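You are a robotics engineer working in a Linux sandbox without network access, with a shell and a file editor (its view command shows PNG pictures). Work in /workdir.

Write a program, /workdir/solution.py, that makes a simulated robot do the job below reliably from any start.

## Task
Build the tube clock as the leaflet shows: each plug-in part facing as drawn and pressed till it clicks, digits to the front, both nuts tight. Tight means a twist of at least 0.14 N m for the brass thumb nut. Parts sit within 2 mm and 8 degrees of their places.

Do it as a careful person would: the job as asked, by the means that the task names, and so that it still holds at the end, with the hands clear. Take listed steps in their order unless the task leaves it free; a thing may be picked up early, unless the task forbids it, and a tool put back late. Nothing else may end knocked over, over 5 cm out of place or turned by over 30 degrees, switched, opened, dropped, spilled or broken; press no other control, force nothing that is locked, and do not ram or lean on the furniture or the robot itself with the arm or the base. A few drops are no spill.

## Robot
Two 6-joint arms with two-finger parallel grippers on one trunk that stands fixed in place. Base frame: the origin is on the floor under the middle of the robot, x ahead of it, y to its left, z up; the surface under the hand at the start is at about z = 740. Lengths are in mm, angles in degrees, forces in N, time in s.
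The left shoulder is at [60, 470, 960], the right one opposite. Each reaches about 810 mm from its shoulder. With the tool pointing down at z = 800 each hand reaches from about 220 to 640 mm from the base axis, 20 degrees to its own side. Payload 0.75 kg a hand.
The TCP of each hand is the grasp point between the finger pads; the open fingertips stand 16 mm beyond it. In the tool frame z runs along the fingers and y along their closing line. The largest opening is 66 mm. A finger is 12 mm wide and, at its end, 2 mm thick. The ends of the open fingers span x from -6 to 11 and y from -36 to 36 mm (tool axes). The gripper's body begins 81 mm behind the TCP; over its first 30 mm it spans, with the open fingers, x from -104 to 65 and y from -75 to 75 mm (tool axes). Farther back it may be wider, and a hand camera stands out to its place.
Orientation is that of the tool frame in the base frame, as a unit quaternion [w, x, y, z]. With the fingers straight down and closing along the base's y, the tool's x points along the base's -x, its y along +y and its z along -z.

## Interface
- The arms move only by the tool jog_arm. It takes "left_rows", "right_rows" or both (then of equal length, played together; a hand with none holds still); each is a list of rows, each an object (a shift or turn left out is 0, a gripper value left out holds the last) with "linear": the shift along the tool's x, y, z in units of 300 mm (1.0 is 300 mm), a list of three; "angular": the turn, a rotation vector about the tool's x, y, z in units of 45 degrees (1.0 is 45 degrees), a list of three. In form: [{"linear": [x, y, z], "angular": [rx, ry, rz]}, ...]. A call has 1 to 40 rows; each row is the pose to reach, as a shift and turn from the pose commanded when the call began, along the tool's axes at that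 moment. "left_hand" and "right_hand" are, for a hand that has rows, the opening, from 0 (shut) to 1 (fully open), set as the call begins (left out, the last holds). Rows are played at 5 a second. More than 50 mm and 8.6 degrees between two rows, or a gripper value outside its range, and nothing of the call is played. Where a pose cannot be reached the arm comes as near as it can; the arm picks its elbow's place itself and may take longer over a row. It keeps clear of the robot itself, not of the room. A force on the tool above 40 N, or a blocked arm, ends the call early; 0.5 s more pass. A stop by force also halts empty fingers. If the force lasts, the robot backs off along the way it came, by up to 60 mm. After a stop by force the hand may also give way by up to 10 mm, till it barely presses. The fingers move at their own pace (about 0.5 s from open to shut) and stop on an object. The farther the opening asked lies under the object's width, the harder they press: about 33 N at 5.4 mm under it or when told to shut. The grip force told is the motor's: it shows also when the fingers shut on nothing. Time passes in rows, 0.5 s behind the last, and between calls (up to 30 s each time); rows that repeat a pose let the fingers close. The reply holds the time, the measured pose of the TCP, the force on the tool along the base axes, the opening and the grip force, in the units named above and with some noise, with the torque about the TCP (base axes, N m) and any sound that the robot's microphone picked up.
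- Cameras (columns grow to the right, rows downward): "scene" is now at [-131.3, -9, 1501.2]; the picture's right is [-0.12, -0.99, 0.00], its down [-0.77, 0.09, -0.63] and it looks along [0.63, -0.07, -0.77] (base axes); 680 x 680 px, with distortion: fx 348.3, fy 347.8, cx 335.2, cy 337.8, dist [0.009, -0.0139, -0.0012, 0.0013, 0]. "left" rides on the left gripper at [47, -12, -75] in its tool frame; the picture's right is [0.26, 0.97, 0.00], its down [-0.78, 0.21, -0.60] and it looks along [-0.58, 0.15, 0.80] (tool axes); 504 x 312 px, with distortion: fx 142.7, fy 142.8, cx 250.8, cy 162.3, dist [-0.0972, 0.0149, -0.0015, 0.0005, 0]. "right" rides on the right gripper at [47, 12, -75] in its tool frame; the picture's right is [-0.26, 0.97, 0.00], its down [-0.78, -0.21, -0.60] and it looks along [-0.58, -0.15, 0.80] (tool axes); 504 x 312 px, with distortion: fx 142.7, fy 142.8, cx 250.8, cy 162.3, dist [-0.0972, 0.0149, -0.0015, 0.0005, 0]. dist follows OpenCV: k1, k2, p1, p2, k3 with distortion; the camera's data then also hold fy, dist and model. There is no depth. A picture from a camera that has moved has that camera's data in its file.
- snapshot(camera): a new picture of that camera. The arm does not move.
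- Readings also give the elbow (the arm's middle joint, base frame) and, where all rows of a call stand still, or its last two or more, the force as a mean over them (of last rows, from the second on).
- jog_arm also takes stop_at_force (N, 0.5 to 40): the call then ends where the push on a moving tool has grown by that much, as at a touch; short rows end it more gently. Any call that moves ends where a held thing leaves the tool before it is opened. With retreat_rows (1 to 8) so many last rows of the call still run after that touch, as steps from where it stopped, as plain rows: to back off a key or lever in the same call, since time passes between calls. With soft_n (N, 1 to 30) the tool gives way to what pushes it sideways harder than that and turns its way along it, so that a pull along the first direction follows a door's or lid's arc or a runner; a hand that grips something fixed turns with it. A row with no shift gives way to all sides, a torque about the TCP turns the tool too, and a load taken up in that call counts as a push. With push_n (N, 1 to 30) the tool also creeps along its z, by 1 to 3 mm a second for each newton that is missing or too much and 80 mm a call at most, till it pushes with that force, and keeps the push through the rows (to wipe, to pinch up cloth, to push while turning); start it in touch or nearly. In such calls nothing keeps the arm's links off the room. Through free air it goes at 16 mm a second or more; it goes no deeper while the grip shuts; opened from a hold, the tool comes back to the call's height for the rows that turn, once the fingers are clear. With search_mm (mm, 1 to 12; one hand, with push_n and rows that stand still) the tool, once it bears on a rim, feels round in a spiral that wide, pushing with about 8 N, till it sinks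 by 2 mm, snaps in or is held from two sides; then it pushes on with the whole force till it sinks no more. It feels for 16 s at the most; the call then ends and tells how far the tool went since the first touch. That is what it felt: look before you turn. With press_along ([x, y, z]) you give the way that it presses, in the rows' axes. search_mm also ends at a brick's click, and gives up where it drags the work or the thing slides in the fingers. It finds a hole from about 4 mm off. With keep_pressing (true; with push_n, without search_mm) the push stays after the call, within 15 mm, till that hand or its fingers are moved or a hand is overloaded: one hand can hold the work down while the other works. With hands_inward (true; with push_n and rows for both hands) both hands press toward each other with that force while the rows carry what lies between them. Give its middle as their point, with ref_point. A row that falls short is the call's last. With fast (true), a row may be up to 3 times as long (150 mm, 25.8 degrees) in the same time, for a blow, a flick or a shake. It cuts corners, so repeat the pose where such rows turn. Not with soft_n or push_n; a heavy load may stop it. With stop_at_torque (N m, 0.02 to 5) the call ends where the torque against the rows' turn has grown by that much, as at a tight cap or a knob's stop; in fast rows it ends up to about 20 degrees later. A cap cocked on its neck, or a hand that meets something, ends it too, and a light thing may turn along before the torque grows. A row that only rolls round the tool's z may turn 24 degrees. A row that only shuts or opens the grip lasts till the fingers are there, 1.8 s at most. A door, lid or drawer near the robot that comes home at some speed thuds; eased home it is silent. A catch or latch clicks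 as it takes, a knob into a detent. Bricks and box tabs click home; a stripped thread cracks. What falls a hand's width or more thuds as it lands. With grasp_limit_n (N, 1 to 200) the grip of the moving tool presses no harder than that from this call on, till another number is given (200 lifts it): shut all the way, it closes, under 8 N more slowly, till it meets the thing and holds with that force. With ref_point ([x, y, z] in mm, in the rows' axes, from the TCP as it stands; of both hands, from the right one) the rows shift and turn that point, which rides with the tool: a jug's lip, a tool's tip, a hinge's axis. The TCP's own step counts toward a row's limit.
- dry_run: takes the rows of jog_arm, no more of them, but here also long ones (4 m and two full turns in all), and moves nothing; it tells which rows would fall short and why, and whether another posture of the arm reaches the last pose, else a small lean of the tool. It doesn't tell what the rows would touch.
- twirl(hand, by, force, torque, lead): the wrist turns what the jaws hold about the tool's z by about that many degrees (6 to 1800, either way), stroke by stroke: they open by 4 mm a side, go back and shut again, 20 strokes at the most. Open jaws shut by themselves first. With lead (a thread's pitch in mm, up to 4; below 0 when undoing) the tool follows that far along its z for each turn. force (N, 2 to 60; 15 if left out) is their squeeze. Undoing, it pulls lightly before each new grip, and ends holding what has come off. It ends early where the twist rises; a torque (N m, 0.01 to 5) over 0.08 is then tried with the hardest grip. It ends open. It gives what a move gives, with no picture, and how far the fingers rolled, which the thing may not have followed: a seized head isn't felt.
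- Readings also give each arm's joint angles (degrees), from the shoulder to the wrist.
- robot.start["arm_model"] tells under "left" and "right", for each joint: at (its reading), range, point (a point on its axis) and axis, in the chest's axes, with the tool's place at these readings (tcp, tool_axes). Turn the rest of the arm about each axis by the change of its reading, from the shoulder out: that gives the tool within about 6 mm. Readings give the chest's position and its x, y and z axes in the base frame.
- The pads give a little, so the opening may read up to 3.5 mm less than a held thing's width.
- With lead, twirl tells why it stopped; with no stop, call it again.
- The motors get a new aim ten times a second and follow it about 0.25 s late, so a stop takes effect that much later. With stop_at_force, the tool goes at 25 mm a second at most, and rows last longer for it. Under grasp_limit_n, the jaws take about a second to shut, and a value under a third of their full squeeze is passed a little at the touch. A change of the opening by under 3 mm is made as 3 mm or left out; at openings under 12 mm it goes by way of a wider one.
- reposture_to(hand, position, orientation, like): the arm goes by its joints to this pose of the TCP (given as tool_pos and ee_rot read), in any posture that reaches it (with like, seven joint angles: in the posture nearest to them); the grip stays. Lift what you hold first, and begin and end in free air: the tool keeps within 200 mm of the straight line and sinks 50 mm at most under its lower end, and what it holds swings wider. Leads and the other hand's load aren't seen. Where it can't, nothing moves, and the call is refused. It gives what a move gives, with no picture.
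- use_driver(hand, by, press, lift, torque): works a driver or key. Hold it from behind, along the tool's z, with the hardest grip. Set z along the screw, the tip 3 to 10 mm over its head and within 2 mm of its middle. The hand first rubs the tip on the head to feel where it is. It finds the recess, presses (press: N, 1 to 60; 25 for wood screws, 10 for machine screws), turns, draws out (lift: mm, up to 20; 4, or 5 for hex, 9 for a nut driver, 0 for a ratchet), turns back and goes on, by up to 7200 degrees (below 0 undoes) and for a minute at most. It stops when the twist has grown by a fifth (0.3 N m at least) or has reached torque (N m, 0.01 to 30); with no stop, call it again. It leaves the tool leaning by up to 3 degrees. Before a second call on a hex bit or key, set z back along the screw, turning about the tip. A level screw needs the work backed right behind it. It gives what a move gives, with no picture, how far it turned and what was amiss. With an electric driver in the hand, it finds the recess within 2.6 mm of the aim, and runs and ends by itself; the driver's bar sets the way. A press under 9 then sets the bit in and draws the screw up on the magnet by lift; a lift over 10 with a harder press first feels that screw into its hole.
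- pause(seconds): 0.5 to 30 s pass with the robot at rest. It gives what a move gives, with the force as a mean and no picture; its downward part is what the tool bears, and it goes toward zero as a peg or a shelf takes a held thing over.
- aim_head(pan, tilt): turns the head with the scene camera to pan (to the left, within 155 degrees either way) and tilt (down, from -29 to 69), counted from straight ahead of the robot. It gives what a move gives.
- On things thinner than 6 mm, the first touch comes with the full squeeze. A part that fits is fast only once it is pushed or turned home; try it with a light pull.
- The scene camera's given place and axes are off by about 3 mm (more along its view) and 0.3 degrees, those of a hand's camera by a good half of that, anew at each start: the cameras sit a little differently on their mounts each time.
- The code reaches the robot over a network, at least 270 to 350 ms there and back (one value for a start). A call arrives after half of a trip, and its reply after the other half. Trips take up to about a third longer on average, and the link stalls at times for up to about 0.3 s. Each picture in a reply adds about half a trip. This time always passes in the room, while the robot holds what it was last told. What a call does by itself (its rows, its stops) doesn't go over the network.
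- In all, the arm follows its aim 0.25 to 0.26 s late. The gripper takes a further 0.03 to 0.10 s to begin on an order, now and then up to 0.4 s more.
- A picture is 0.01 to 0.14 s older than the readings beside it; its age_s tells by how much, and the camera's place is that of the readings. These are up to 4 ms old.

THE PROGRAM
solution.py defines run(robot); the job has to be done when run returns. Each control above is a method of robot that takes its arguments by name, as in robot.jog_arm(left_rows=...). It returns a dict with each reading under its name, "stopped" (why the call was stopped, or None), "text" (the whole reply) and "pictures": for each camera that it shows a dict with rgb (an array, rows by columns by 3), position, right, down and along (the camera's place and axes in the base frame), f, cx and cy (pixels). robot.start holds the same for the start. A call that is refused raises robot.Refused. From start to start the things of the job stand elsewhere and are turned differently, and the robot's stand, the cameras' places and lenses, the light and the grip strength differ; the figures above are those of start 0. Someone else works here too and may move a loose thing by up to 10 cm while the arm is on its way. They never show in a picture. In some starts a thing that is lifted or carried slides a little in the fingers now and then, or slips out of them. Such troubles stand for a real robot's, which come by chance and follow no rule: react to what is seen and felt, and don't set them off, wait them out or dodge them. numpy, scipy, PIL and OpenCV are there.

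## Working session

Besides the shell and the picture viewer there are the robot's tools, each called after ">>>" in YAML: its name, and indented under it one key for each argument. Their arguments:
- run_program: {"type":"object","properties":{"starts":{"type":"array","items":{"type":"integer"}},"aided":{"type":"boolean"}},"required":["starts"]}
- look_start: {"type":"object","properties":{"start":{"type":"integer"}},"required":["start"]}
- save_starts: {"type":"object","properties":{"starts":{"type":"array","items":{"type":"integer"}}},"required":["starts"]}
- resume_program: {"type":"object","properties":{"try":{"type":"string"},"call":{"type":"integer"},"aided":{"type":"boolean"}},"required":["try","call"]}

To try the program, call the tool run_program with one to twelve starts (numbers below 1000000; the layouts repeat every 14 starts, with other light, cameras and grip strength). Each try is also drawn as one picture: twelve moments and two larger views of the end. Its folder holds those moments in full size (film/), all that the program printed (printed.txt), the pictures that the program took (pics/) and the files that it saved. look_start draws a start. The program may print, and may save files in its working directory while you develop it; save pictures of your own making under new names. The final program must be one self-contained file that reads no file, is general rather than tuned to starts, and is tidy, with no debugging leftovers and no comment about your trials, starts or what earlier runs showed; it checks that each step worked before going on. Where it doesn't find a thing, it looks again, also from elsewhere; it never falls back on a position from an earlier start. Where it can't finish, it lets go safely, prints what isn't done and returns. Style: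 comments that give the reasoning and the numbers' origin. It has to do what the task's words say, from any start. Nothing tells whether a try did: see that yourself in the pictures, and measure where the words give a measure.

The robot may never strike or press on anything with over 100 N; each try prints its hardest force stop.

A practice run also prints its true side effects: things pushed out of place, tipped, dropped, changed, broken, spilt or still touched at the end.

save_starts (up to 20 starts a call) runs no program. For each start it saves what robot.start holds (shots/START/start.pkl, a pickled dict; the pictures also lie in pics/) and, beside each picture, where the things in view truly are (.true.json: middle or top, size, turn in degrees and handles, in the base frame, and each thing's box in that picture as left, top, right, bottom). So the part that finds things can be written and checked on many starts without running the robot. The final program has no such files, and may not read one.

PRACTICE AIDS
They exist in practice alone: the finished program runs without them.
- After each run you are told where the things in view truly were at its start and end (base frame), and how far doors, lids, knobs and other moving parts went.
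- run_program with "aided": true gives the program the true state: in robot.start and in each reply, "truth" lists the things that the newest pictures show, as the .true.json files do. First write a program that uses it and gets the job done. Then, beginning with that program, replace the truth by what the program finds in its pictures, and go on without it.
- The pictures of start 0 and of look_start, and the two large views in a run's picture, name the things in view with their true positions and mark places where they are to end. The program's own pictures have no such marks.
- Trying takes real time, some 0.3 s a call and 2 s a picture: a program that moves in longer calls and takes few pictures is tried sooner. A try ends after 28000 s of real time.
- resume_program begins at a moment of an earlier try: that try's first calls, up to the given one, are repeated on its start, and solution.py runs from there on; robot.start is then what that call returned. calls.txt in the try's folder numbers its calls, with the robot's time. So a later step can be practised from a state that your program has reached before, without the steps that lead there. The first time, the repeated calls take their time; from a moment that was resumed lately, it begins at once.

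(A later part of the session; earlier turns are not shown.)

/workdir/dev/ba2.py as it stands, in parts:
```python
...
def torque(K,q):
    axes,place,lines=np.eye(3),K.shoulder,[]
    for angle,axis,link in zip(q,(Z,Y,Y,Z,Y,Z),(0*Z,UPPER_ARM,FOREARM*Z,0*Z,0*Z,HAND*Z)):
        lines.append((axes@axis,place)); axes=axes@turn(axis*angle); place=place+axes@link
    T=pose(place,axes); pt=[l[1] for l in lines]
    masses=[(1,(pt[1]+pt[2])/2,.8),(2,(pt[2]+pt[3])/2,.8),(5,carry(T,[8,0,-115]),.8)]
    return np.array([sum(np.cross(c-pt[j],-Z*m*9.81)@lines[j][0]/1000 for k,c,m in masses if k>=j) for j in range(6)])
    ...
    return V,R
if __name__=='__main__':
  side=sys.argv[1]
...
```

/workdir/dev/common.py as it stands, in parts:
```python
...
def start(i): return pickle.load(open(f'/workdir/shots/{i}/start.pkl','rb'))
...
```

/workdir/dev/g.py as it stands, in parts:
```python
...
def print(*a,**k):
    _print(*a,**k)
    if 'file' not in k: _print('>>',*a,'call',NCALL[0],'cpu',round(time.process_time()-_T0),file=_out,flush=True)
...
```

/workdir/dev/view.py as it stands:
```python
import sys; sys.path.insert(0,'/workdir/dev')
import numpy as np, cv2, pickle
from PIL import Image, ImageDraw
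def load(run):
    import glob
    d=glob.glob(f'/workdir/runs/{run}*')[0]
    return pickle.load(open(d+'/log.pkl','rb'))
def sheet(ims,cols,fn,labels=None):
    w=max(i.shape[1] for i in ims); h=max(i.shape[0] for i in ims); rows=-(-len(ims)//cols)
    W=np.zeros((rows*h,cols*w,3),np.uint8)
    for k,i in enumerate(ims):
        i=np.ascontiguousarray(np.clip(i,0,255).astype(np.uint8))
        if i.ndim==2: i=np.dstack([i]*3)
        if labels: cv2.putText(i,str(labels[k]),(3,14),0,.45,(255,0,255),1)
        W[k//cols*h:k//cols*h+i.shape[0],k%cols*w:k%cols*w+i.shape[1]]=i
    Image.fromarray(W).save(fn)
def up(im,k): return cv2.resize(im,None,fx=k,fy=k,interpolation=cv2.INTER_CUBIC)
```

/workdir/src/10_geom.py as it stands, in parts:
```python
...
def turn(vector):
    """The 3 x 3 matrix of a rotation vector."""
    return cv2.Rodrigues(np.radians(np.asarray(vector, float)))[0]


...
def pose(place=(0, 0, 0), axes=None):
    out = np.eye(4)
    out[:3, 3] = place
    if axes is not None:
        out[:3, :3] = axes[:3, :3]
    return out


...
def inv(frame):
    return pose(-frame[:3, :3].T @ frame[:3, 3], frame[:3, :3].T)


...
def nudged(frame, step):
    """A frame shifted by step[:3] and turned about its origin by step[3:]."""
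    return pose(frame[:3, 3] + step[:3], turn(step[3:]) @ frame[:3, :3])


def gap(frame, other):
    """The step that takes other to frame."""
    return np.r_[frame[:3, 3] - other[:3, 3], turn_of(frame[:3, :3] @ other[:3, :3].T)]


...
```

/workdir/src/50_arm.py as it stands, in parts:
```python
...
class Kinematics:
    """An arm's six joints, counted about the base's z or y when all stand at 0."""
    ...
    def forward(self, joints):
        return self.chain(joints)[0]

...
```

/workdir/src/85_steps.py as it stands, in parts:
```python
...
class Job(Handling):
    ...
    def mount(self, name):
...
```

View /workdir/v/a.png

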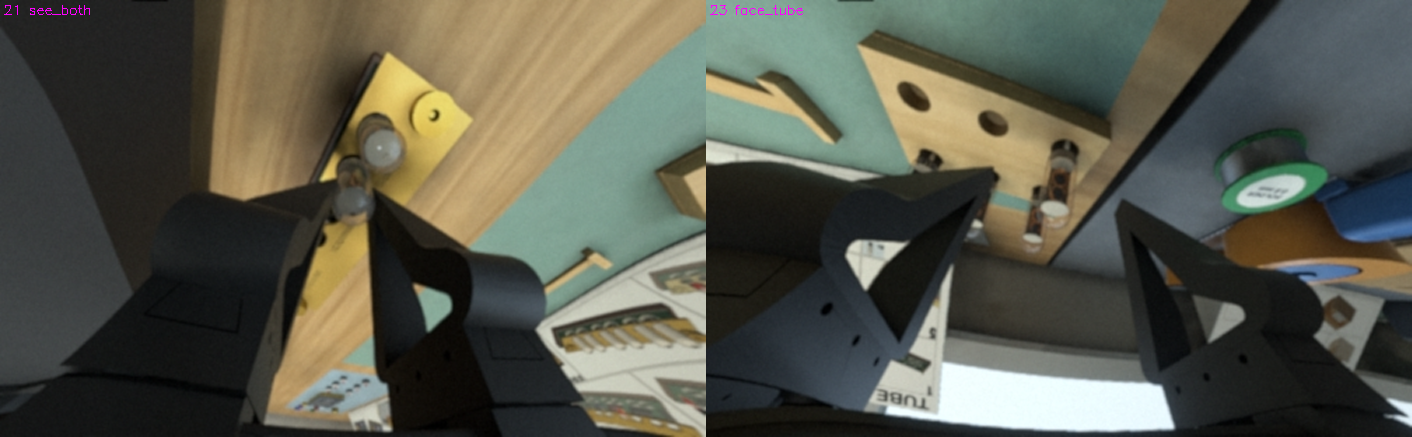

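```bash
cd /workdir/dev; export OMP_NUM_THREADS=1 OPENBLAS_NUM_THREADS=1; cat > ba4.py <<'E'
from common import *
from ba2 import torque
D=pickle.load(open(sys.argv[1],'rb'))
SHO={'left':(60,470,960),'right':(60,-470,960)}
size=dict(bz=1,bs=1,off=6,bend=6,foot=6,sag=6,link=3); pri=dict(bz=5,bs=.02,off=3,bend=np.r_[1,1,1,.2,.2,.2],foot=np.r_[3,3,3,1,1,1],sag=.5,link=2)
def run(side,use,only=None,loose=.35):
    V=[d for d in D if d['side']==side and (only is None or d['name']==only)]; K=Kinematics(SHO[side]); G=[torque(K,d['joints']) for d in V]; tags=sorted({d['key'] for d in V}); mount=V[-1]['mount']
    W=[]
    for d in V:
        C=np.linalg.inv(d['sure'])+np.diag([.3,.3,.3,.15,.15,.1])**2
        if d['name'] not in('base','plate'):
            r=(d['cam']@d['seen'])[:3,3]-d['cam'][:3,3]; C=np.diag([.4,.4,.4,99,99,99])**2; C[:3,:3]+=np.outer(r,r)*.04**2
        W.append(np.linalg.inv(np.linalg.cholesky(C)))
    def unpack(x):
        o={};i=3*len(tags)
        for n in size:
            if n in use: o[n]=x[i:i+size[n]]*pri[n]; i+=size[n]
            else: o[n]=np.zeros(size[n])
        return o
    def res(x,raw=False):
        o=unpack(x); R=[]
        for d,g,w in zip(V,G,W):
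            q=d['joints']; k=tags.index(d['key']); b=d['name']=='base'
            T=K.forward(q+o['off']+o['sag']*g)
            Ft=pose(K.shoulder); T=nudged(Ft,o['foot'])@inv(Ft)@T@pose(o['bend'][:3],turn(o['bend'][3:]))
            S=d['seen'].copy(); S[:3,3]*=1+o['bs'][0]*b
            e=gap(T@mount@S,nudged(d['F0'],np.r_[x[3*k:3*k+2]*loose,o['bz'][0]*b,0,0,x[3*k+2]*.35]))
            R.append(e if raw else w@e)
        return np.array(R) if raw else np.r_[np.concatenate(R),x]
    r=least_squares(res,np.zeros(3*len(tags)+sum(size[k] for k in use)),loss='soft_l1',f_scale=2,max_nfev=15); o=unpack(r.x); R=res(r.x,True)
    b=np.array([d['name']=='base' for d in V])
    print(side,use,'cost',round(r.cost),'base mean',R[b].mean(0),'sd',R[b].std(0)); print('    ',{k:o[k]*(100 if k=='bs' else 1) for k in use})
if __name__=='__main__':
  for side in ('right','left'):
    for use in (['off','bend'],['off','bend','bz'],['off','bend','bz','bs'],['off','bend','bz','sag'],['off','bend','bz','foot']): run(side,use)
E
timeout 550 python ba4.py ba3.pkl
```

```text
right ['off', 'bend'] cost 134 base mean [-0.03 -0.18 -0.32 -0.34  0.36  0.1 ] sd [0.46 0.54 0.57 0.28 0.44 0.14]
     {'off': array([ 0.02,  0.03,  0.21,  0.96, -1.33,  0.28]), 'bend': array([ 0.66, -1.21, -2.07, -0.5 , -0.46,  0.  ])}
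right ['off', 'bend', 'bz'] cost 134 base mean [-0.04 -0.19 -0.26 -0.34  0.36  0.1 ] sd [0.45 0.54 0.57 0.28 0.44 0.14]
     {'off': array([ 0.02,  0.03,  0.21,  0.96, -1.34,  0.28]), 'bend': array([ 0.66, -1.2 , -2.1 , -0.5 , -0.46,  0.  ]), 'bz': array([-0.07])}
right ['off', 'bend', 'bz', 'bs'] cost 134 base mean [-0.05 -0.2  -0.18 -0.34  0.36  0.1 ] sd [0.43 0.55 0.6  0.29 0.45 0.15]
     {'off': array([ 0.03,  0.02,  0.2 ,  0.96, -1.31,  0.29]), 'bend': array([ 0.67, -1.24, -1.93, -0.51, -0.48,  0.  ]), 'bz': array([0.26]), 'bs': array([-0.23])}
right ['off', 'bend', 'bz', 'sag'] cost 115 base mean [-0.04 -0.15 -0.1  -0.32  0.33  0.09] sd [0.35 0.26 0.29 0.29 0.41 0.15]
     {'off': array([ 0.02, -0.64,  0.36,  0.96, -1.3 ,  0.24]), 'bend': array([ 0.84, -1.04, -0.32, -0.48, -0.45,  0.  ]), 'bz': array([-0.4]), 'sag': array([ 0.  ,  0.05,  0.01,  0.96, -0.  ,  0.02])}
right ['off', 'bend', 'bz', 'foot'] cost 22 base mean [ 0.01  0.01 -0.13 -0.04 -0.04 -0.01] sd [0.15 0.13 0.23 0.18 0.13 0.09]
     {'off': array([-0.26,  0.27, -0.32,  0.96, -1.6 ,  0.  ]), 'bend': array([ 0.24, -0.26, -0.78, -0.08, -0.1 ,  0.  ]), 'bz': array([0.36]), 'foot': array([-5.6 , -1.43, -0.49,  0.2 , -0.03, -0.03])}
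left ['off', 'bend'] cost 27 base mean [ 0.08  0.21 -0.19  0.67  0.18 -0.01] sd [0.51 0.2  0.48 0.1  0.68 0.12]
     {'off': array([ 0.97, -0.04, -0.4 , -3.77,  0.36,  0.21]), 'bend': array([-0.69, -0.18, -2.78,  0.  , -0.08,  0.  ])}
left ['off', 'bend', 'bz'] cost 27 base mean [ 0.09  0.19 -0.2   0.64  0.16 -0.01] sd [0.51 0.19 0.5  0.1  0.68 0.14]
     {'off': array([ 0.97, -0.13, -0.4 , -3.77,  0.42,  0.21]), 'bend': array([-0.71, -0.18, -2.83, -0.  , -0.08,  0.  ]), 'bz': array([0.94])}
left ['off', 'bend', 'bz', 'bs'] cost 25 base mean [ 0.05  0.21 -0.02  0.72  0.17 -0.01] sd [0.47 0.16 0.78 0.12 0.7  0.16]
     {'off': array([ 0.97, -0.05, -0.47, -3.74,  0.52,  0.23]), 'bend': array([-0.96,  0.04, -0.53,  0.02, -0.14,  0.  ]), 'bz': array([1.17]), 'bs': array([-1.61])}
left ['off', 'bend', 'bz', 'sag'] cost 13 base mean [ 0.06  0.15 -0.01  0.32  0.   -0.02] sd [0.33 0.16 0.42 0.19 0.61 0.07]
     {'off': array([ 1.02, -1.48, -1.12, -3.75, -0.01,  0.27]), 'bend': array([-0.68, -0.27, -0.79,  0.  , -0.04,  0.  ]), 'bz': array([4.85]), 'sag': array([ 0.  , -0.  ,  0.62,  1.11, -0.25, -0.  ])}
left ['off', 'bend', 'bz', 'foot'] cost 9 base mean [ 0.01  0.08  0.02  0.09  0.09 -0.04] sd [0.28 0.16 0.46 0.15 0.61 0.06]
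     {'off': array([ 0.97, -1.62, -0.08, -3.74,  0.03,  0.34]), 'bend': array([-0.53, -0.34, -0.36, -0.05, -0.  ,  0.  ]), 'bz': array([1.33]), 'foot': array([-1.58,  3.31, -0.48,  0.75,  0.63,  0.11])}
```

```bash
cd /workdir/dev; export OMP_NUM_THREADS=1 OPENBLAS_NUM_THREADS=1; cat > q5.py <<'E'
import sys; sys.argv=['x','ba3.pkl']
import ba4
from ba4 import *
for p in (np.r_[5,5,5,.001,.001,.001],np.r_[.001,.001,.001,1,1,1],np.r_[5,5,.001,.001,.001,.001],np.r_[5,5,.001,1,1,.001]):
    ba4.pri['foot']=p; run('right',['off','foot'])
ba4.pri['foot']=np.r_[5,5,3,1,1,.001]; run('right',['off','bend','foot','sag'])
run('right',['off','bend','foot'],only='base')
E
timeout 550 python q5.py; timeout 250 python ba2.py right;  timeout 200 python ba2.py left; python - <<'E'
from common import *
for i in range(6):
    s=start(i); print(s['chest position'],np.array(s['chest axes']).ravel(),s['pictures']['scene']['position'],s['head pan, tilt'],s['arm_model']['right']['point'][1],s['right_grip_force'])
E
```

```text
right ['off', 'foot'] cost 30 base mean [ 0.03 -0.02 -0.17 -0.14 -0.1  -0.04] sd [0.21 0.16 0.27 0.2  0.18 0.1 ]
     {'off': array([-0.32,  0.13, -0.24,  1.  , -1.73, -0.02]), 'foot': array([-6.22, -1.17,  0.44,  0.  ,  0.  ,  0.  ])}
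right ['off', 'foot'] cost 166 base mean [-0.27 -0.12  0.41 -0.23  0.55  0.03] sd [0.32 0.44 0.51 0.26 0.21 0.1 ]
     {'off': array([-0.03, -1.75,  0.61,  0.98, -1.54,  0.24]), 'foot': array([-0.  , -0.  ,  0.  , -0.77,  1.13, -0.  ])}
right ['off', 'foot'] cost 31 base mean [ 0.04 -0.01 -0.18 -0.13 -0.11 -0.04] sd [0.21 0.16 0.25 0.2  0.18 0.1 ]
     {'off': array([-0.31,  0.09, -0.26,  0.99, -1.69, -0.02]), 'foot': array([-6.26, -1.2 ,  0.  ,  0.  ,  0.  , -0.  ])}
right ['off', 'foot'] cost 29 base mean [ 0.08 -0.02 -0.19 -0.11 -0.17 -0.04] sd [0.25 0.2  0.29 0.2  0.16 0.1 ]
     {'off': array([-0.31,  0.38, -0.32,  0.99, -1.71, -0.03]), 'foot': array([-6.41, -1.64,  0.  ,  0.18, -0.17, -0.  ])}
right ['off', 'bend', 'foot', 'sag'] cost 20 base mean [ 0.03 -0.01 -0.03 -0.08 -0.08 -0.01] sd [0.16 0.14 0.2  0.2  0.14 0.09]
     {'off': array([-0.3 ,  0.7 , -0.58,  0.96, -1.71, -0.01]), 'bend': array([ 0.27, -0.23, -0.38, -0.08, -0.09, -0.  ]), 'foot': array([-5.92, -1.46,  0.6 ,  0.22, -0.11, -0.  ]), 'sag': array([ 0.  , -0.03,  0.08,  0.14,  0.06, -0.02])}
right ['off', 'bend', 'foot'] cost 4 base mean [-0.   -0.01 -0.06 -0.05 -0.02 -0.03] sd [0.14 0.13 0.19 0.19 0.12 0.1 ]
     {'off': array([-0.4 ,  0.04, -0.23,  0.98, -1.61,  0.15]), 'bend': array([ 0.16, -0.18, -0.63, -0.05, -0.05,  0.  ]), 'foot': array([-6.22, -0.75, -1.02,  0.08,  0.06, -0.  ])}
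right ['off', 'bend', 'scale', 'bz'] cost 223 rms [0.33 0.32 0.44] [0.15 0.38 0.08]
     {'off': array([-0.67, -0.32,  0.7 ,  1.77, -0.48, -4.81]), 'bend': array([-1.91,  0.45, -2.02, -0.13, -0.23, -0.04]), 'scale': array([ 0.  , -1.57, -0.04,  0.07, -2.29,  0.  , -0.73, -4.07]), 'bz': array([4.82])}
right ['off', 'bend', 'scale', 'foot', 'bz'] cost 194 rms [0.32 0.31 0.45] [0.15 0.36 0.07]
     {'off': array([-0.51,  0.16,  0.47,  1.81, -0.51, -4.83]), 'bend': array([-1.95,  0.47, -2.06, -0.17, -0.19, -0.04]), 'scale': array([-0.  , -1.79, -0.23,  0.04, -2.38,  0.  , -0.76, -3.86]), 'foot': array([-0.97, -1.66,  0.04,  0.14, -0.33, -0.06]), 'bz': array([4.15])}
right ['off', 'bend', 'scale', 'bz', 'sag'] cost 215 rms [0.33 0.32 0.44] [0.15 0.35 0.08]
     {'off': array([-0.67, -0.36,  0.72,  1.78, -0.48, -4.79]), 'bend': array([-1.96,  0.44, -2.62, -0.12, -0.2 , -0.04]), 'scale': array([ 0.  , -1.42,  0.25,  0.21, -2.08, -0.  , -0.62, -3.99]), 'bz': array([4.96]), 'sag': array([-0.  ,  0.01, -0.03, -0.29, -0.27, -0.24])}
left ['off', 'bend', 'scale', 'bz'] cost 85 rms [0.2  0.28 0.23] [0.11 0.39 0.09]
     {'off': array([-0.95,  0.67, -0.55,  3.14,  0.61, -0.95]), 'bend': array([-0.41,  0.24, -1.31, -0.18, -0.3 , -0.01]), 'scale': array([0., 0., 0., 0., 0., 0., 0., 0.]), 'bz': array([4.81])}
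left ['off', 'bend', 'scale', 'foot', 'bz'] cost 69 rms [0.18 0.22 0.24] [0.1  0.39 0.09]
     {'off': array([-1.  ,  0.71, -0.47,  3.08,  0.59, -1.  ]), 'bend': array([-0.43,  0.28, -1.46, -0.16, -0.31, -0.01]), 'scale': array([0., 0., 0., 0., 0., 0., 0., 0.]), 'foot': array([ 1.44, -1.52, -0.44, -0.01, -0.26, -0.11]), 'bz': array([5.06])}
left ['off', 'bend', 'scale', 'bz', 'sag'] cost 82 rms [0.2  0.26 0.24] [0.12 0.39 0.09]
     {'off': array([-0.99,  0.88, -0.57,  3.16,  0.66, -1.  ]), 'bend': array([-0.48,  0.27, -1.77, -0.19, -0.28, -0.01]), 'scale': array([0., 0., 0., 0., 0., 0., 0., 0.]), 'bz': array([5.02]), 'sag': array([-0.  , -0.01, -0.05, -0.31, -0.1 ,  0.38])}
[0.0, -0.0, 960.0] [1. 0. 0. 0. 1. 0. 0. 0. 1.] [-131.3   -9.  1501.2] [-6.7, 50.7] [60.0, -470.0, 0.0] 0.0
[0.1, 0.0, 959.9] [1. 0. 0. 0. 1. 0. 0. 0. 1.] [-135.9   -6.7 1494.8] [-5.4, 55.6] [60.0, -470.0, 0.0] 0.0
[-0.1, 0.0, 960.0] [1. 0. 0. 0. 1. 0. 0. 0. 1.] [-139.7   12.2 1491.5] [10.3, 58.4] [60.0, -470.0, 0.0] 0.0
[-0.1, 0.0, 960.0] [1. 0. 0. 0. 1. 0. 0. 0. 1.] [-137.   -15.5 1495.1] [-12.5, 55.4] [60.0, -470.0, 0.0] 0.0
[-0.2, 0.1, 960.0] [1. 0. 0. 0. 1. 0. 0. 0. 1.] [-126.3   -2.7 1508.1] [-1.9, 45.7] [60.0, -470.0, 0.0] 0.0
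[-0.2, 0.1, 959.9] [ 1.  0.  0. -0.  1.  0.  0.  0.  1.] [-129.6  -16.4 1505.4] [-11.9, 47.6] [60.0, -470.0, 0.0] 0.2
```

```bash
cd /workdir; wc -l src/* dev/*; cat src/10_geom.py src/20_vision.py
```

```text
      76 src/10_geom.py
     368 src/20_vision.py
     105 src/30_things.py
     156 src/40_look.py
     254 src/50_arm.py
      75 src/55_room.py
      52 src/60_calib.py
     120 src/70_bench.py
      99 src/75_plan.py
     228 src/80_job.py
     344 src/85_steps.py
     161 dev/ba.pkl
      12 dev/ba1.py
      37 dev/ba2.py
     138 dev/ba3.pkl
      24 dev/ba3.py
      35 dev/ba4.py
      42 dev/baseP.pkl
      32 dev/baseP0.pkl
      32 dev/baseP1.pkl
      16 dev/basefit.pkl
      37 dev/basefit.py
      26 dev/basefit2.py
      12 dev/basefit3.py
      32 dev/basefit4.py
       2 dev/build.sh
      32 dev/common.py
      19 dev/det.py
      17 dev/e1.py
      23 dev/e10.py
      19 dev/e11.py
      22 dev/e12.py
      16 dev/e13.py
      14 dev/e14.py
      23 dev/e15.py
      34 dev/e16.py
      19 dev/e17.py
      17 dev/e2.py
      13 dev/e3.py
      24 dev/e4.py
      35 dev/e5.py
      18 dev/e6.py
      39 dev/e7.py
      21 dev/e8.py
      16 dev/e9.py
      13 dev/fing.pkl
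      35 dev/fingers.py
      72 dev/fingers2.py
      50 dev/fingers3.py
     111 dev/g.py
      25 dev/gam.py
      18 dev/gam2.py
     119 dev/h.py
      17 dev/j1.py
      14 dev/j2.py
      14 dev/j3.py
      18 dev/j4.py
      22 dev/k1.py
     130 dev/kin1.pkl
      10 dev/kin1.py
      44 dev/kin2.py
      17 dev/kin3.py
      22 dev/lay.py
      59 dev/lib0.py
      25 dev/mv.py
      23 dev/mv2.py
       7 dev/o1.txt
       7 dev/o2.txt
      11 dev/ov.py
      31 dev/parts.py
      13 dev/pl.py
      19 dev/pl2.py
      29 dev/pln.py
       8 dev/prof.py
      13 dev/q1.py
      23 dev/q2.py
       7 dev/q3.py
      10 dev/q4.py
       7 dev/q5.py
      25 dev/shape.py
      11 dev/show.py
      20 dev/t1.py
   21081 dev/tube.pkl
      26 dev/tube.py
      29 dev/tube2.py
      30 dev/tube3.py
      17 dev/view.py
       4 dev/x.py
   25222 total
import time

import cv2
import numpy as np
from scipy.ndimage import map_coordinates
from scipy.optimize import least_squares
from scipy.spatial.transform import Rotation

# ----------------------------------------------------------------------------
# Poses.  A pose is a 4 x 4 matrix; lengths are in mm, angles in degrees.
# ----------------------------------------------------------------------------

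X, Y, Z = np.eye(3)


def turn(vector):
    """The 3 x 3 matrix of a rotation vector."""
    return cv2.Rodrigues(np.radians(np.asarray(vector, float)))[0]


def turn_of(matrix):
    """The rotation vector of a rotation matrix or a pose."""
    return Rotation.from_matrix(matrix[:3, :3]).as_rotvec(degrees=True)


def pose(place=(0, 0, 0), axes=None):
    out = np.eye(4)
    out[:3, 3] = place
    if axes is not None:
        out[:3, :3] = axes[:3, :3]
    return out


def level(x, y, z, yaw=0.0):
    """The pose of a thing that stands upright."""
    return pose((x, y, z), turn(Z * yaw))


def inv(frame):
    return pose(-frame[:3, :3].T @ frame[:3, 3], frame[:3, :3].T)


def carry(frame, points):
    """Points given in a frame, as seen from outside of it."""
    return np.asarray(points, float) @ frame[:3, :3].T + frame[:3, 3]


def shifted(frame, by):
    return pose(frame[:3, 3] + by, frame)


def nudged(frame, step):
    """A frame shifted by step[:3] and turned about its origin by step[3:]."""
    return pose(frame[:3, 3] + step[:3], turn(step[3:]) @ frame[:3, :3])


def gap(frame, other):
    """The step that takes other to frame."""
    return np.r_[frame[:3, 3] - other[:3, 3], turn_of(frame[:3, :3] @ other[:3, :3].T)]


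def yaw_of(frame):
    return np.degrees(np.arctan2(frame[1, 0] - frame[0, 1], frame[0, 0] + frame[1, 1]))


def tilt_of(frame):
    return np.degrees(np.arccos(np.clip(frame[2, 2], -1, 1)))


def wrap(angle, period=360.0):
    return (angle + period / 2) % period - period / 2


def norm(vector):
    return float(np.linalg.norm(vector))


# ----------------------------------------------------------------------------
# Seeing.  A thing is measured by drawing its model as the camera would see it
# and moving the model until drawing and picture agree.
# ----------------------------------------------------------------------------

# Four rays a pixel, on a turned grid so that edges fall in quarter-pixel steps.
SUB_PIXELS = np.array([(-1, -3), (3, -1), (1, 3), (-3, 1)]) / 8.0
FAR = np.float32(1e6)
SHEEN = 6


def blur(image, sigma):
    if sigma <= 0:
        return image
    return cv2.GaussianBlur(image, (0, 0), sigma, borderType=cv2.BORDER_REPLICATE).reshape(image.shape)


def grow(mask, pixels):
    disc = cv2.getStructuringElement(cv2.MORPH_ELLIPSE, (2 * pixels + 1, 2 * pixels + 1))
    return cv2.dilate(mask.astype(np.uint8), disc) > 0


class Lens:
    """A camera's pixels and their rays, with OpenCV's distortion model."""

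    def __init__(self, picture):
        self.height, self.width = picture["rgb"].shape[:2]
        self.focus = np.array([picture["f"], picture.get("fy", picture["f"])])
        self.middle = np.array([picture["cx"], picture["cy"]])
        self.dist = np.array(picture.get("dist", np.zeros(5)), float)
        grid = np.stack(np.meshgrid(np.arange(self.width), np.arange(self.height)), -1)
        rays = self.rays(grid)[..., :2]
        by_row, by_column = np.gradient(rays, axis=(0, 1))
        slope = np.stack([by_column, by_row], -1)
        self.flat = rays.astype(np.float32)
        self.sub = np.stack([rays + slope @ offset for offset in SUB_PIXELS]).astype(np.float32)
        self.stretch = np.linalg.inv(slope).astype(np.float32)
        self.blur = 0.8
        self.widest = 1.3 * np.linalg.norm(rays, axis=-1).max()

    def bend(self, flat):
        k1, k2, p1, p2, k3 = self.dist
        x, y = flat[..., 0], flat[..., 1]
        r2 = x * x + y * y
        scale = 1 + r2 * (k1 + r2 * (k2 + r2 * k3))
        return np.stack([x * scale + 2 * p1 * x * y + p2 * (r2 + 2 * x * x),
                         y * scale + 2 * p2 * x * y + p1 * (r2 + 2 * y * y)], -1)

    def rays(self, pixels):
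        wanted = (np.asarray(pixels, float) - self.middle) / self.focus
        flat = wanted.copy()
        for _ in range(25):
            flat -= 0.8 * (self.bend(flat) - wanted)
        return np.concatenate([flat, np.ones_like(flat[..., :1])], -1)

    def pixels(self, points):
        """Where points in the camera's frame fall; those behind it land outside the picture."""
        flat = points[..., :2] / np.maximum(points[..., 2:], 1e-3)
        flat = flat / np.maximum(np.linalg.norm(flat, axis=-1, keepdims=True) / self.widest, 1)
        return self.bend(flat) * self.focus + self.middle

    def window(self, points, margin):
        """The part of the picture that holds these points, as left, top, right, bottom."""
        at = self.pixels(points)
        size = (self.width, self.height)
        return (*np.clip(np.floor(at.min(0) - margin), 0, size).astype(int),
                *np.clip(np.ceil(at.max(0) + margin + 1), 0, size).astype(int))


class Solid:
    """An upright prism.  Its outline and its holes are (x, y, radius) or (x, y, half length, half width).

    top, side and inner name its paints; faces with the same name share one colour.
    A lying one has y and z swapped.
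    """

    def __init__(self, outline, low, high, top, side=None, holes=(), inner=None, lying=False):
        self.outline, self.low, self.high, self.holes = outline, low, high, holes
        self.order = [0, 2, 1] if lying else [0, 1, 2]
        self.top, self.side = top, side or top
        self.inner = inner or self.side
        x, y, a, b = *outline[:3], outline[-1]
        if len(outline) == 3:
            rim = [(1.083 * np.cos(t), 1.083 * np.sin(t)) for t in np.arange(8) * np.pi / 4]
        else:
            rim = [(i, j) for i in (-1, -0.5, 0, 0.5, 1) for j in (-1, 1)]
        self.corners = np.array([(x + a * i, y + b * j, z) for i, j in rim for z in (low, high)])[:, self.order]

    def moved(self, *by):
        x, y, z = np.take(by, self.order)

        def shift(shape):
            return (shape[0] + x, shape[1] + y) + tuple(shape[2:])
        return Solid(shift(self.outline), self.low + z, self.high + z, self.top, self.side,
                     [shift(hole) for hole in self.holes], self.inner, self.order[1] == 2)


def crossing(shape, eye, dx, dy):
    """Where rays enter and leave an upright outline, and whether they do so through its ends."""
    ex, ey = np.float32(eye[0] - shape[0]), np.float32(eye[1] - shape[1])
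    if len(shape) == 3:
        square = dx * dx + dy * dy
        middle = -(ex * dx + ey * dy) / square
        rest = np.float32(shape[2] ** 2) * square - (ex * dy - ey * dx) ** 2
        half = np.sqrt(np.maximum(rest, 0)) / square
        return np.where(rest > 0, middle - half, FAR), middle + half, False, False
    mid_x, mid_y = -ex / dx, -ey / dy
    half_x, half_y = np.float32(shape[2]) / np.abs(dx), np.float32(shape[3]) / np.abs(dy)
    in_x, in_y, out_x, out_y = mid_x - half_x, mid_y - half_y, mid_x + half_x, mid_y + half_y
    return np.maximum(in_x, in_y), np.minimum(out_x, out_y), in_x > in_y, out_x < out_y


def draw(solids, seen, lens, window):
    """Casts rays at solids whose pose in the camera's frame is seen.

    Gives each ray's face number (0: none) and depth, and the faces as (paint, kind).
    """
    left, top, right, bottom = window
    flat = lens.sub[:, top:bottom, left:right]
    axes = seen[:3, :3].astype(np.float32)
    rays = [flat[..., 0] * axes[0, k] + flat[..., 1] * axes[1, k] + axes[2, k] for k in range(3)]
    for ray in rays:
        ray[np.abs(ray) < 1e-6] = 1e-6
    depth = np.full(flat.shape[:3], FAR, np.float32)
    label = np.zeros(flat.shape[:3], np.int32)
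    faces = {None: 0}

    def face(paint, kind):
        return faces.setdefault((paint, kind), len(faces))

    def wall(paint, kind, ends):
        if ends is False:
            return face(paint, kind)
        return np.where(ends, face(paint, kind + " end"), face(paint, kind))

    for solid in solids:
        a, b, c, d = lens.window(carry(seen, solid.corners), 2)
        part = np.s_[:, max(b - top, 0):max(d - top, 0), max(a - left, 0):max(c - left, 0)]
        dx, dy, dz = (rays[k][part] for k in solid.order)
        eye = inv(seen)[solid.order, 3]
        if not dx.size:
            continue
        upper, lower = np.float32(solid.high - eye[2]) / dz, np.float32(solid.low - eye[2]) / dz
        lid, floor = np.minimum(upper, lower), np.maximum(upper, lower)
        enter, leave, ends, _ = crossing(solid.outline, eye, dx, dy)
        hit = np.maximum(lid, enter)
        what = np.where(lid >= enter, face(solid.top, "top"), wall(solid.side, "side", ends))
        for hole in solid.holes:
            enter, beyond, _, ends = crossing(hole, eye, dx, dy)
            inside = (enter < hit) & (hit < beyond)
            hit = np.where(inside, beyond, hit)
            what = np.where(inside, wall(solid.inner, "inner", ends), what)
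        nearer = (hit > 0) & (hit <= np.minimum(floor, leave)) & (hit < depth[part])
        np.copyto(depth[part], hit, where=nearer)
        np.copyto(label[part], what, where=nearer)
    return label, depth, list(faces)[1:]


def corners_of(solids):
    return np.concatenate([solid.corners for solid in solids])


def nominal(faces):
    """The faces' colours under even light; walls get a good half of what tops get."""
    return np.array([np.multiply(PAINTS[paint], 1.0 if kind == "top" else 0.55) for paint, kind in faces],
                    np.float32).reshape(-1, 3)


class Shot:
    """A picture, the pose of its camera and the pixels that show something else than the work."""

    def __init__(self, rgb, lens, camera, hidden=None):
        self.image = np.asarray(rgb, np.float32)
        self.lens, self.camera = lens, camera
        self.hidden = np.zeros(self.image.shape[:2], bool) if hidden is None else hidden
        self.kept = {}

    def pixels(self, points):
        return self.lens.pixels(carry(inv(self.camera), points))

    def on_level(self, pixels, height):
        """The points at that height that show in these pixels."""
        rays = self.lens.rays(pixels) @ self.camera[:3, :3].T
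        return self.camera[:3, 3] + rays * (height - self.camera[2, 3]) / rays[..., 2:]

    def cover(self, solids, frame, margin=2):
        """The pixels that solids at this pose would fill."""
        seen = inv(self.camera) @ frame
        left, top, right, bottom = window = self.lens.window(carry(seen, corners_of(solids)), 2)
        mask = np.zeros_like(self.hidden)
        mask[top:bottom, left:right] = draw(solids, seen, self.lens, window)[0].any(0)
        return grow(mask, margin)

    def without(self, mask):
        return Shot(self.image, self.lens, self.camera, self.hidden | mask)

    def usual_colour(self, window):
        left, top, right, bottom = window
        return np.median(self.image[top:bottom:2, left:right:2].reshape(-1, 3), 0)

    def detail(self, soft):
        """The picture without its slow changes, and the square of that."""
        if soft not in self.kept:
            free = (~self.hidden).astype(np.float32)
            image = Match.spread(self.image, free, soft + 0.1)
            image = (image - Match.spread(image, free, 4 + soft)) * free[..., None]
            self.kept[soft] = image, (image ** 2).sum(-1)
        return self.kept[soft]

    def contrast(self, size, soft):
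        """The free pixels, the table with things of that size wiped off it, what was wiped off, and their products."""
        width = 2 * int(1.6 * 2 ** np.ceil(np.log2(max(size, 8)))) + 1
        if (width, soft) not in self.kept:
            free = (~self.hidden).astype(np.float32)
            filled = np.where(self.hidden[..., None], Match.spread(self.image, free, width / 6, True), self.image)
            ground = cv2.medianBlur(np.clip(filled, 0, 255).astype(np.uint8), width) * free[..., None]
            rest = Match.spread(self.image, free, soft) * free[..., None] - ground
            self.kept[width, soft] = free, ground, rest, [(a * b).sum(-1) for a, b in (
                (rest, rest), (rest, ground), (ground, ground))]
        return self.kept[width, soft]


class Match:
    """A model at one pose, laid over a picture that is softened by soft pixels."""

    def __init__(self, shot, solids, frame, soft=0.0, window=None, stiff=3.0):
        self.frame, self.shot = frame, shot
        self.seen = inv(shot.camera) @ frame
        self.window = window or shot.lens.window(carry(self.seen, corners_of(solids)), 5 + 2.5 * soft)
        left, top, right, bottom = self.window
        self.part = np.s_[top:bottom, left:right]
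        self.score = self.shown = self.area = 0.0
        if min(right - left, bottom - top) < 6:
            return
        label, self.depth, self.faces = draw(solids, self.seen, shot.lens, self.window)
        size, count = label.shape[1:], len(self.faces) + 1
        slots = np.arange(size[0] * size[1]).reshape(size) * count
        shares = np.bincount((slots + label).ravel(), minlength=slots.size * count).astype(np.float32)
        self.sigma = float(np.hypot(shot.lens.blur, soft))
        self.shares = shares = blur(shares.reshape(*size, count) / len(SUB_PIXELS), self.sigma)
        free = (~shot.hidden[self.part]).astype(np.float32)
        self.body = 1 - shares[..., 0]
        self.area = float((self.body * free).sum())
        if self.area < 8:
            return
        self.shown = self.area / float(self.body.sum())
        self.image = self.spread(shot.image[self.part], free, soft)
        # What lies behind the thing is taken to go on from around it.
        around = free * (self.body < 0.04)
        self.ground = self.spread(self.image, around, 1.5 + soft, always=True)
        self.weight = free * (blur(self.body, 1.0 + 0.5 * soft) > 0.02)
        self.paint(stiff)

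    @staticmethod
    def spread(image, known, sigma, always=False):
        """A blur that draws on the known pixels alone; with always it fills the whole window."""
        if sigma <= 0:
            return image
        stack = np.dstack([image * known[..., None], known])
        sums = blur(stack, sigma)
        if always:
            sums += 0.01 * blur(stack, 2.5 * sigma) + 1e-4 * stack.mean((0, 1))
        return sums[..., :3] / np.maximum(sums[..., 3:], 1e-9)

    def paint(self, stiff):
        """Light differs from face to face, so each gets the colour that fits best; stiff pixels' worth
        of its nominal colour keeps the small ones sensible."""
        used = self.weight > 0
        shares = self.shares[used][:, 1:]
        rest = (self.image - self.shares[..., :1] * self.ground)[used]
        expected = nominal(self.faces)
        plain = shares @ expected
        self.gain = (plain * rest).sum() / max((plain * plain).sum(), 1e-6)
        self.colours = np.linalg.solve(shares.T @ shares + stiff * np.eye(len(expected)),
                                       shares.T @ rest + stiff * self.gain * expected).astype(np.float32)
        self.own = self.shares[..., 1:] @ self.colours
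        # Sheen and shadow change the colours slowly across a face.
        lit = (self.image - self.shares[..., :1] * self.ground) * self.own * self.weight[..., None]
        sums = blur(np.dstack([lit, self.own ** 2 * self.weight[..., None]]), SHEEN * self.sigma)
        self.own *= (sums[..., :3] + 20) / (sums[..., 3:] + 20)
        self.drawn = self.own + self.shares[..., :1] * self.ground
        self.error = self.edges(self.image - self.drawn)
        # The score is the share of the picture's edges that the drawing explains.
        left_over = (self.error ** 2).sum(-1)[used].sum()
        self.score = 1 - float(left_over / max((self.edges(self.image) ** 2).sum(-1)[used].sum(), 1e-6))

    def edges(self, image):
        """Takes out slow changes, such as shadows and sheen."""
        known = self.weight[..., None]
        sigma = 2.5 * self.sigma
        return (image - blur(image * known, sigma) / np.maximum(blur(known, sigma), 1e-4)) * known

    def equations(self):
        """The normal equations for a step of the pose (mm and degrees, in the camera's outer frame)."""
        lens, camera = self.shot.lens, self.shot.camera
        reach = int(2 * self.sigma + 1.5)
        depth = self.depth.min(0)
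        nearby = cv2.erode(depth, np.ones((2 * reach + 1, 2 * reach + 1), np.uint8))
        depth = np.where(depth < FAR, cv2.erode(depth, np.ones((3, 3), np.uint8)), nearby)
        used = (self.weight > 0) & (depth < FAR)
        slopes = []
        for axis in (1, 0):
            slope = np.gradient(self.own, axis=axis) - self.ground * np.gradient(self.body, axis=axis)[..., None]
            slopes.append(self.edges(slope)[used])
        flat, depth = lens.flat[self.part][used], depth[used]
        across = np.zeros((len(flat), 2, 3), np.float32)
        across[:, 0, 0] = across[:, 1, 1] = 1
        across[:, :, 2] = -flat
        per_mm = (lens.stretch[self.part][used] @ across / depth[:, None, None]) @ camera[:3, :3].T
        arms = carry(camera, np.c_[flat, np.ones(len(flat))] * depth[:, None]) - self.frame[:3, 3]
        flow = np.concatenate([per_mm, np.radians(np.cross(arms[:, None], per_mm))], -1)
        rows = -np.stack(slopes, -1) @ flow
        error = self.error[used]
        # Errors well above the usual ones come from things that the model lacks, and count less.
        size = blur((self.error ** 2).sum(-1), 1.0)[used] / 3
        usual = max(float(np.median(size)), 2.0)
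        weight = 1 / (usual + 0.25 * size) / (4 * np.pi * self.sigma ** 2)
        weighted = (rows * weight[:, None, None]).reshape(-1, 6)
        return weighted.T @ rows.reshape(-1, 6), weighted.T @ error.ravel()


def score_of(match):
    return match.score


def model_error(solids, frame, camera):
    """The covariance that a pose has at the least, as a model's edges are only right to some 0.3 mm.

    That much of its size goes into its distance and its turn in the picture, and more into its slant.
    """
    corners = carry(frame, corners_of(solids))
    middle = (corners.min(0) + corners.max(0)) / 2
    share = 0.3 / np.sqrt(((corners - middle) ** 2).sum(1).mean())
    sight = middle - camera[:3, 3]
    along = sight / norm(sight)
    across = np.linalg.svd(along[None])[2][1:]
    modes = [np.r_[sight, 0, 0, 0]] + [np.r_[np.cross(axis, frame[:3, 3] - middle), np.degrees(axis)]
                                       for axis in (along, *2 * across)]
    return share ** 2 * np.transpose(modes) @ np.array(modes)


def fit(shot, solids, frame, doubt, softs=(2.0, 0.7, 0.0), prior=None, rounds=4, judged=1.2):
    """Moves solids from frame to where the picture shows them.

    doubt tells by how many mm and degrees the prior pose may be off.  The answer is a Match with the
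    pose's information matrix as sure.  It is scored in a picture so soft that lettering does not count.
    """
    prior = frame if prior is None else prior
    pull = np.diag(1 / np.square(np.asarray(doubt, float)))
    sure, floor = pull, model_error(solids, frame, shot.camera)
    for soft in softs:
        for _ in range(rounds):
            match = Match(shot, solids, frame, soft)
            if not match.shown:
                break
            information, urge = match.equations()
            trust = np.linalg.inv(np.eye(6) + information @ floor)
            sure = pull + trust @ information
            step = np.linalg.solve(sure, trust @ urge - pull @ gap(frame, prior))
            before = shot.pixels(carry(frame, solids[0].corners))
            moved = np.median(np.linalg.norm(shot.pixels(carry(nudged(frame, step), solids[0].corners)) - before, axis=-1))
            frame = nudged(frame, step * min(1, (1.5 + 1.5 * soft) / max(moved, 1e-6)))
            if moved < 0.06 + 0.2 * soft:
                break
    match = Match(shot, solids, frame, judged)
    match.sure = sure
    return match
```

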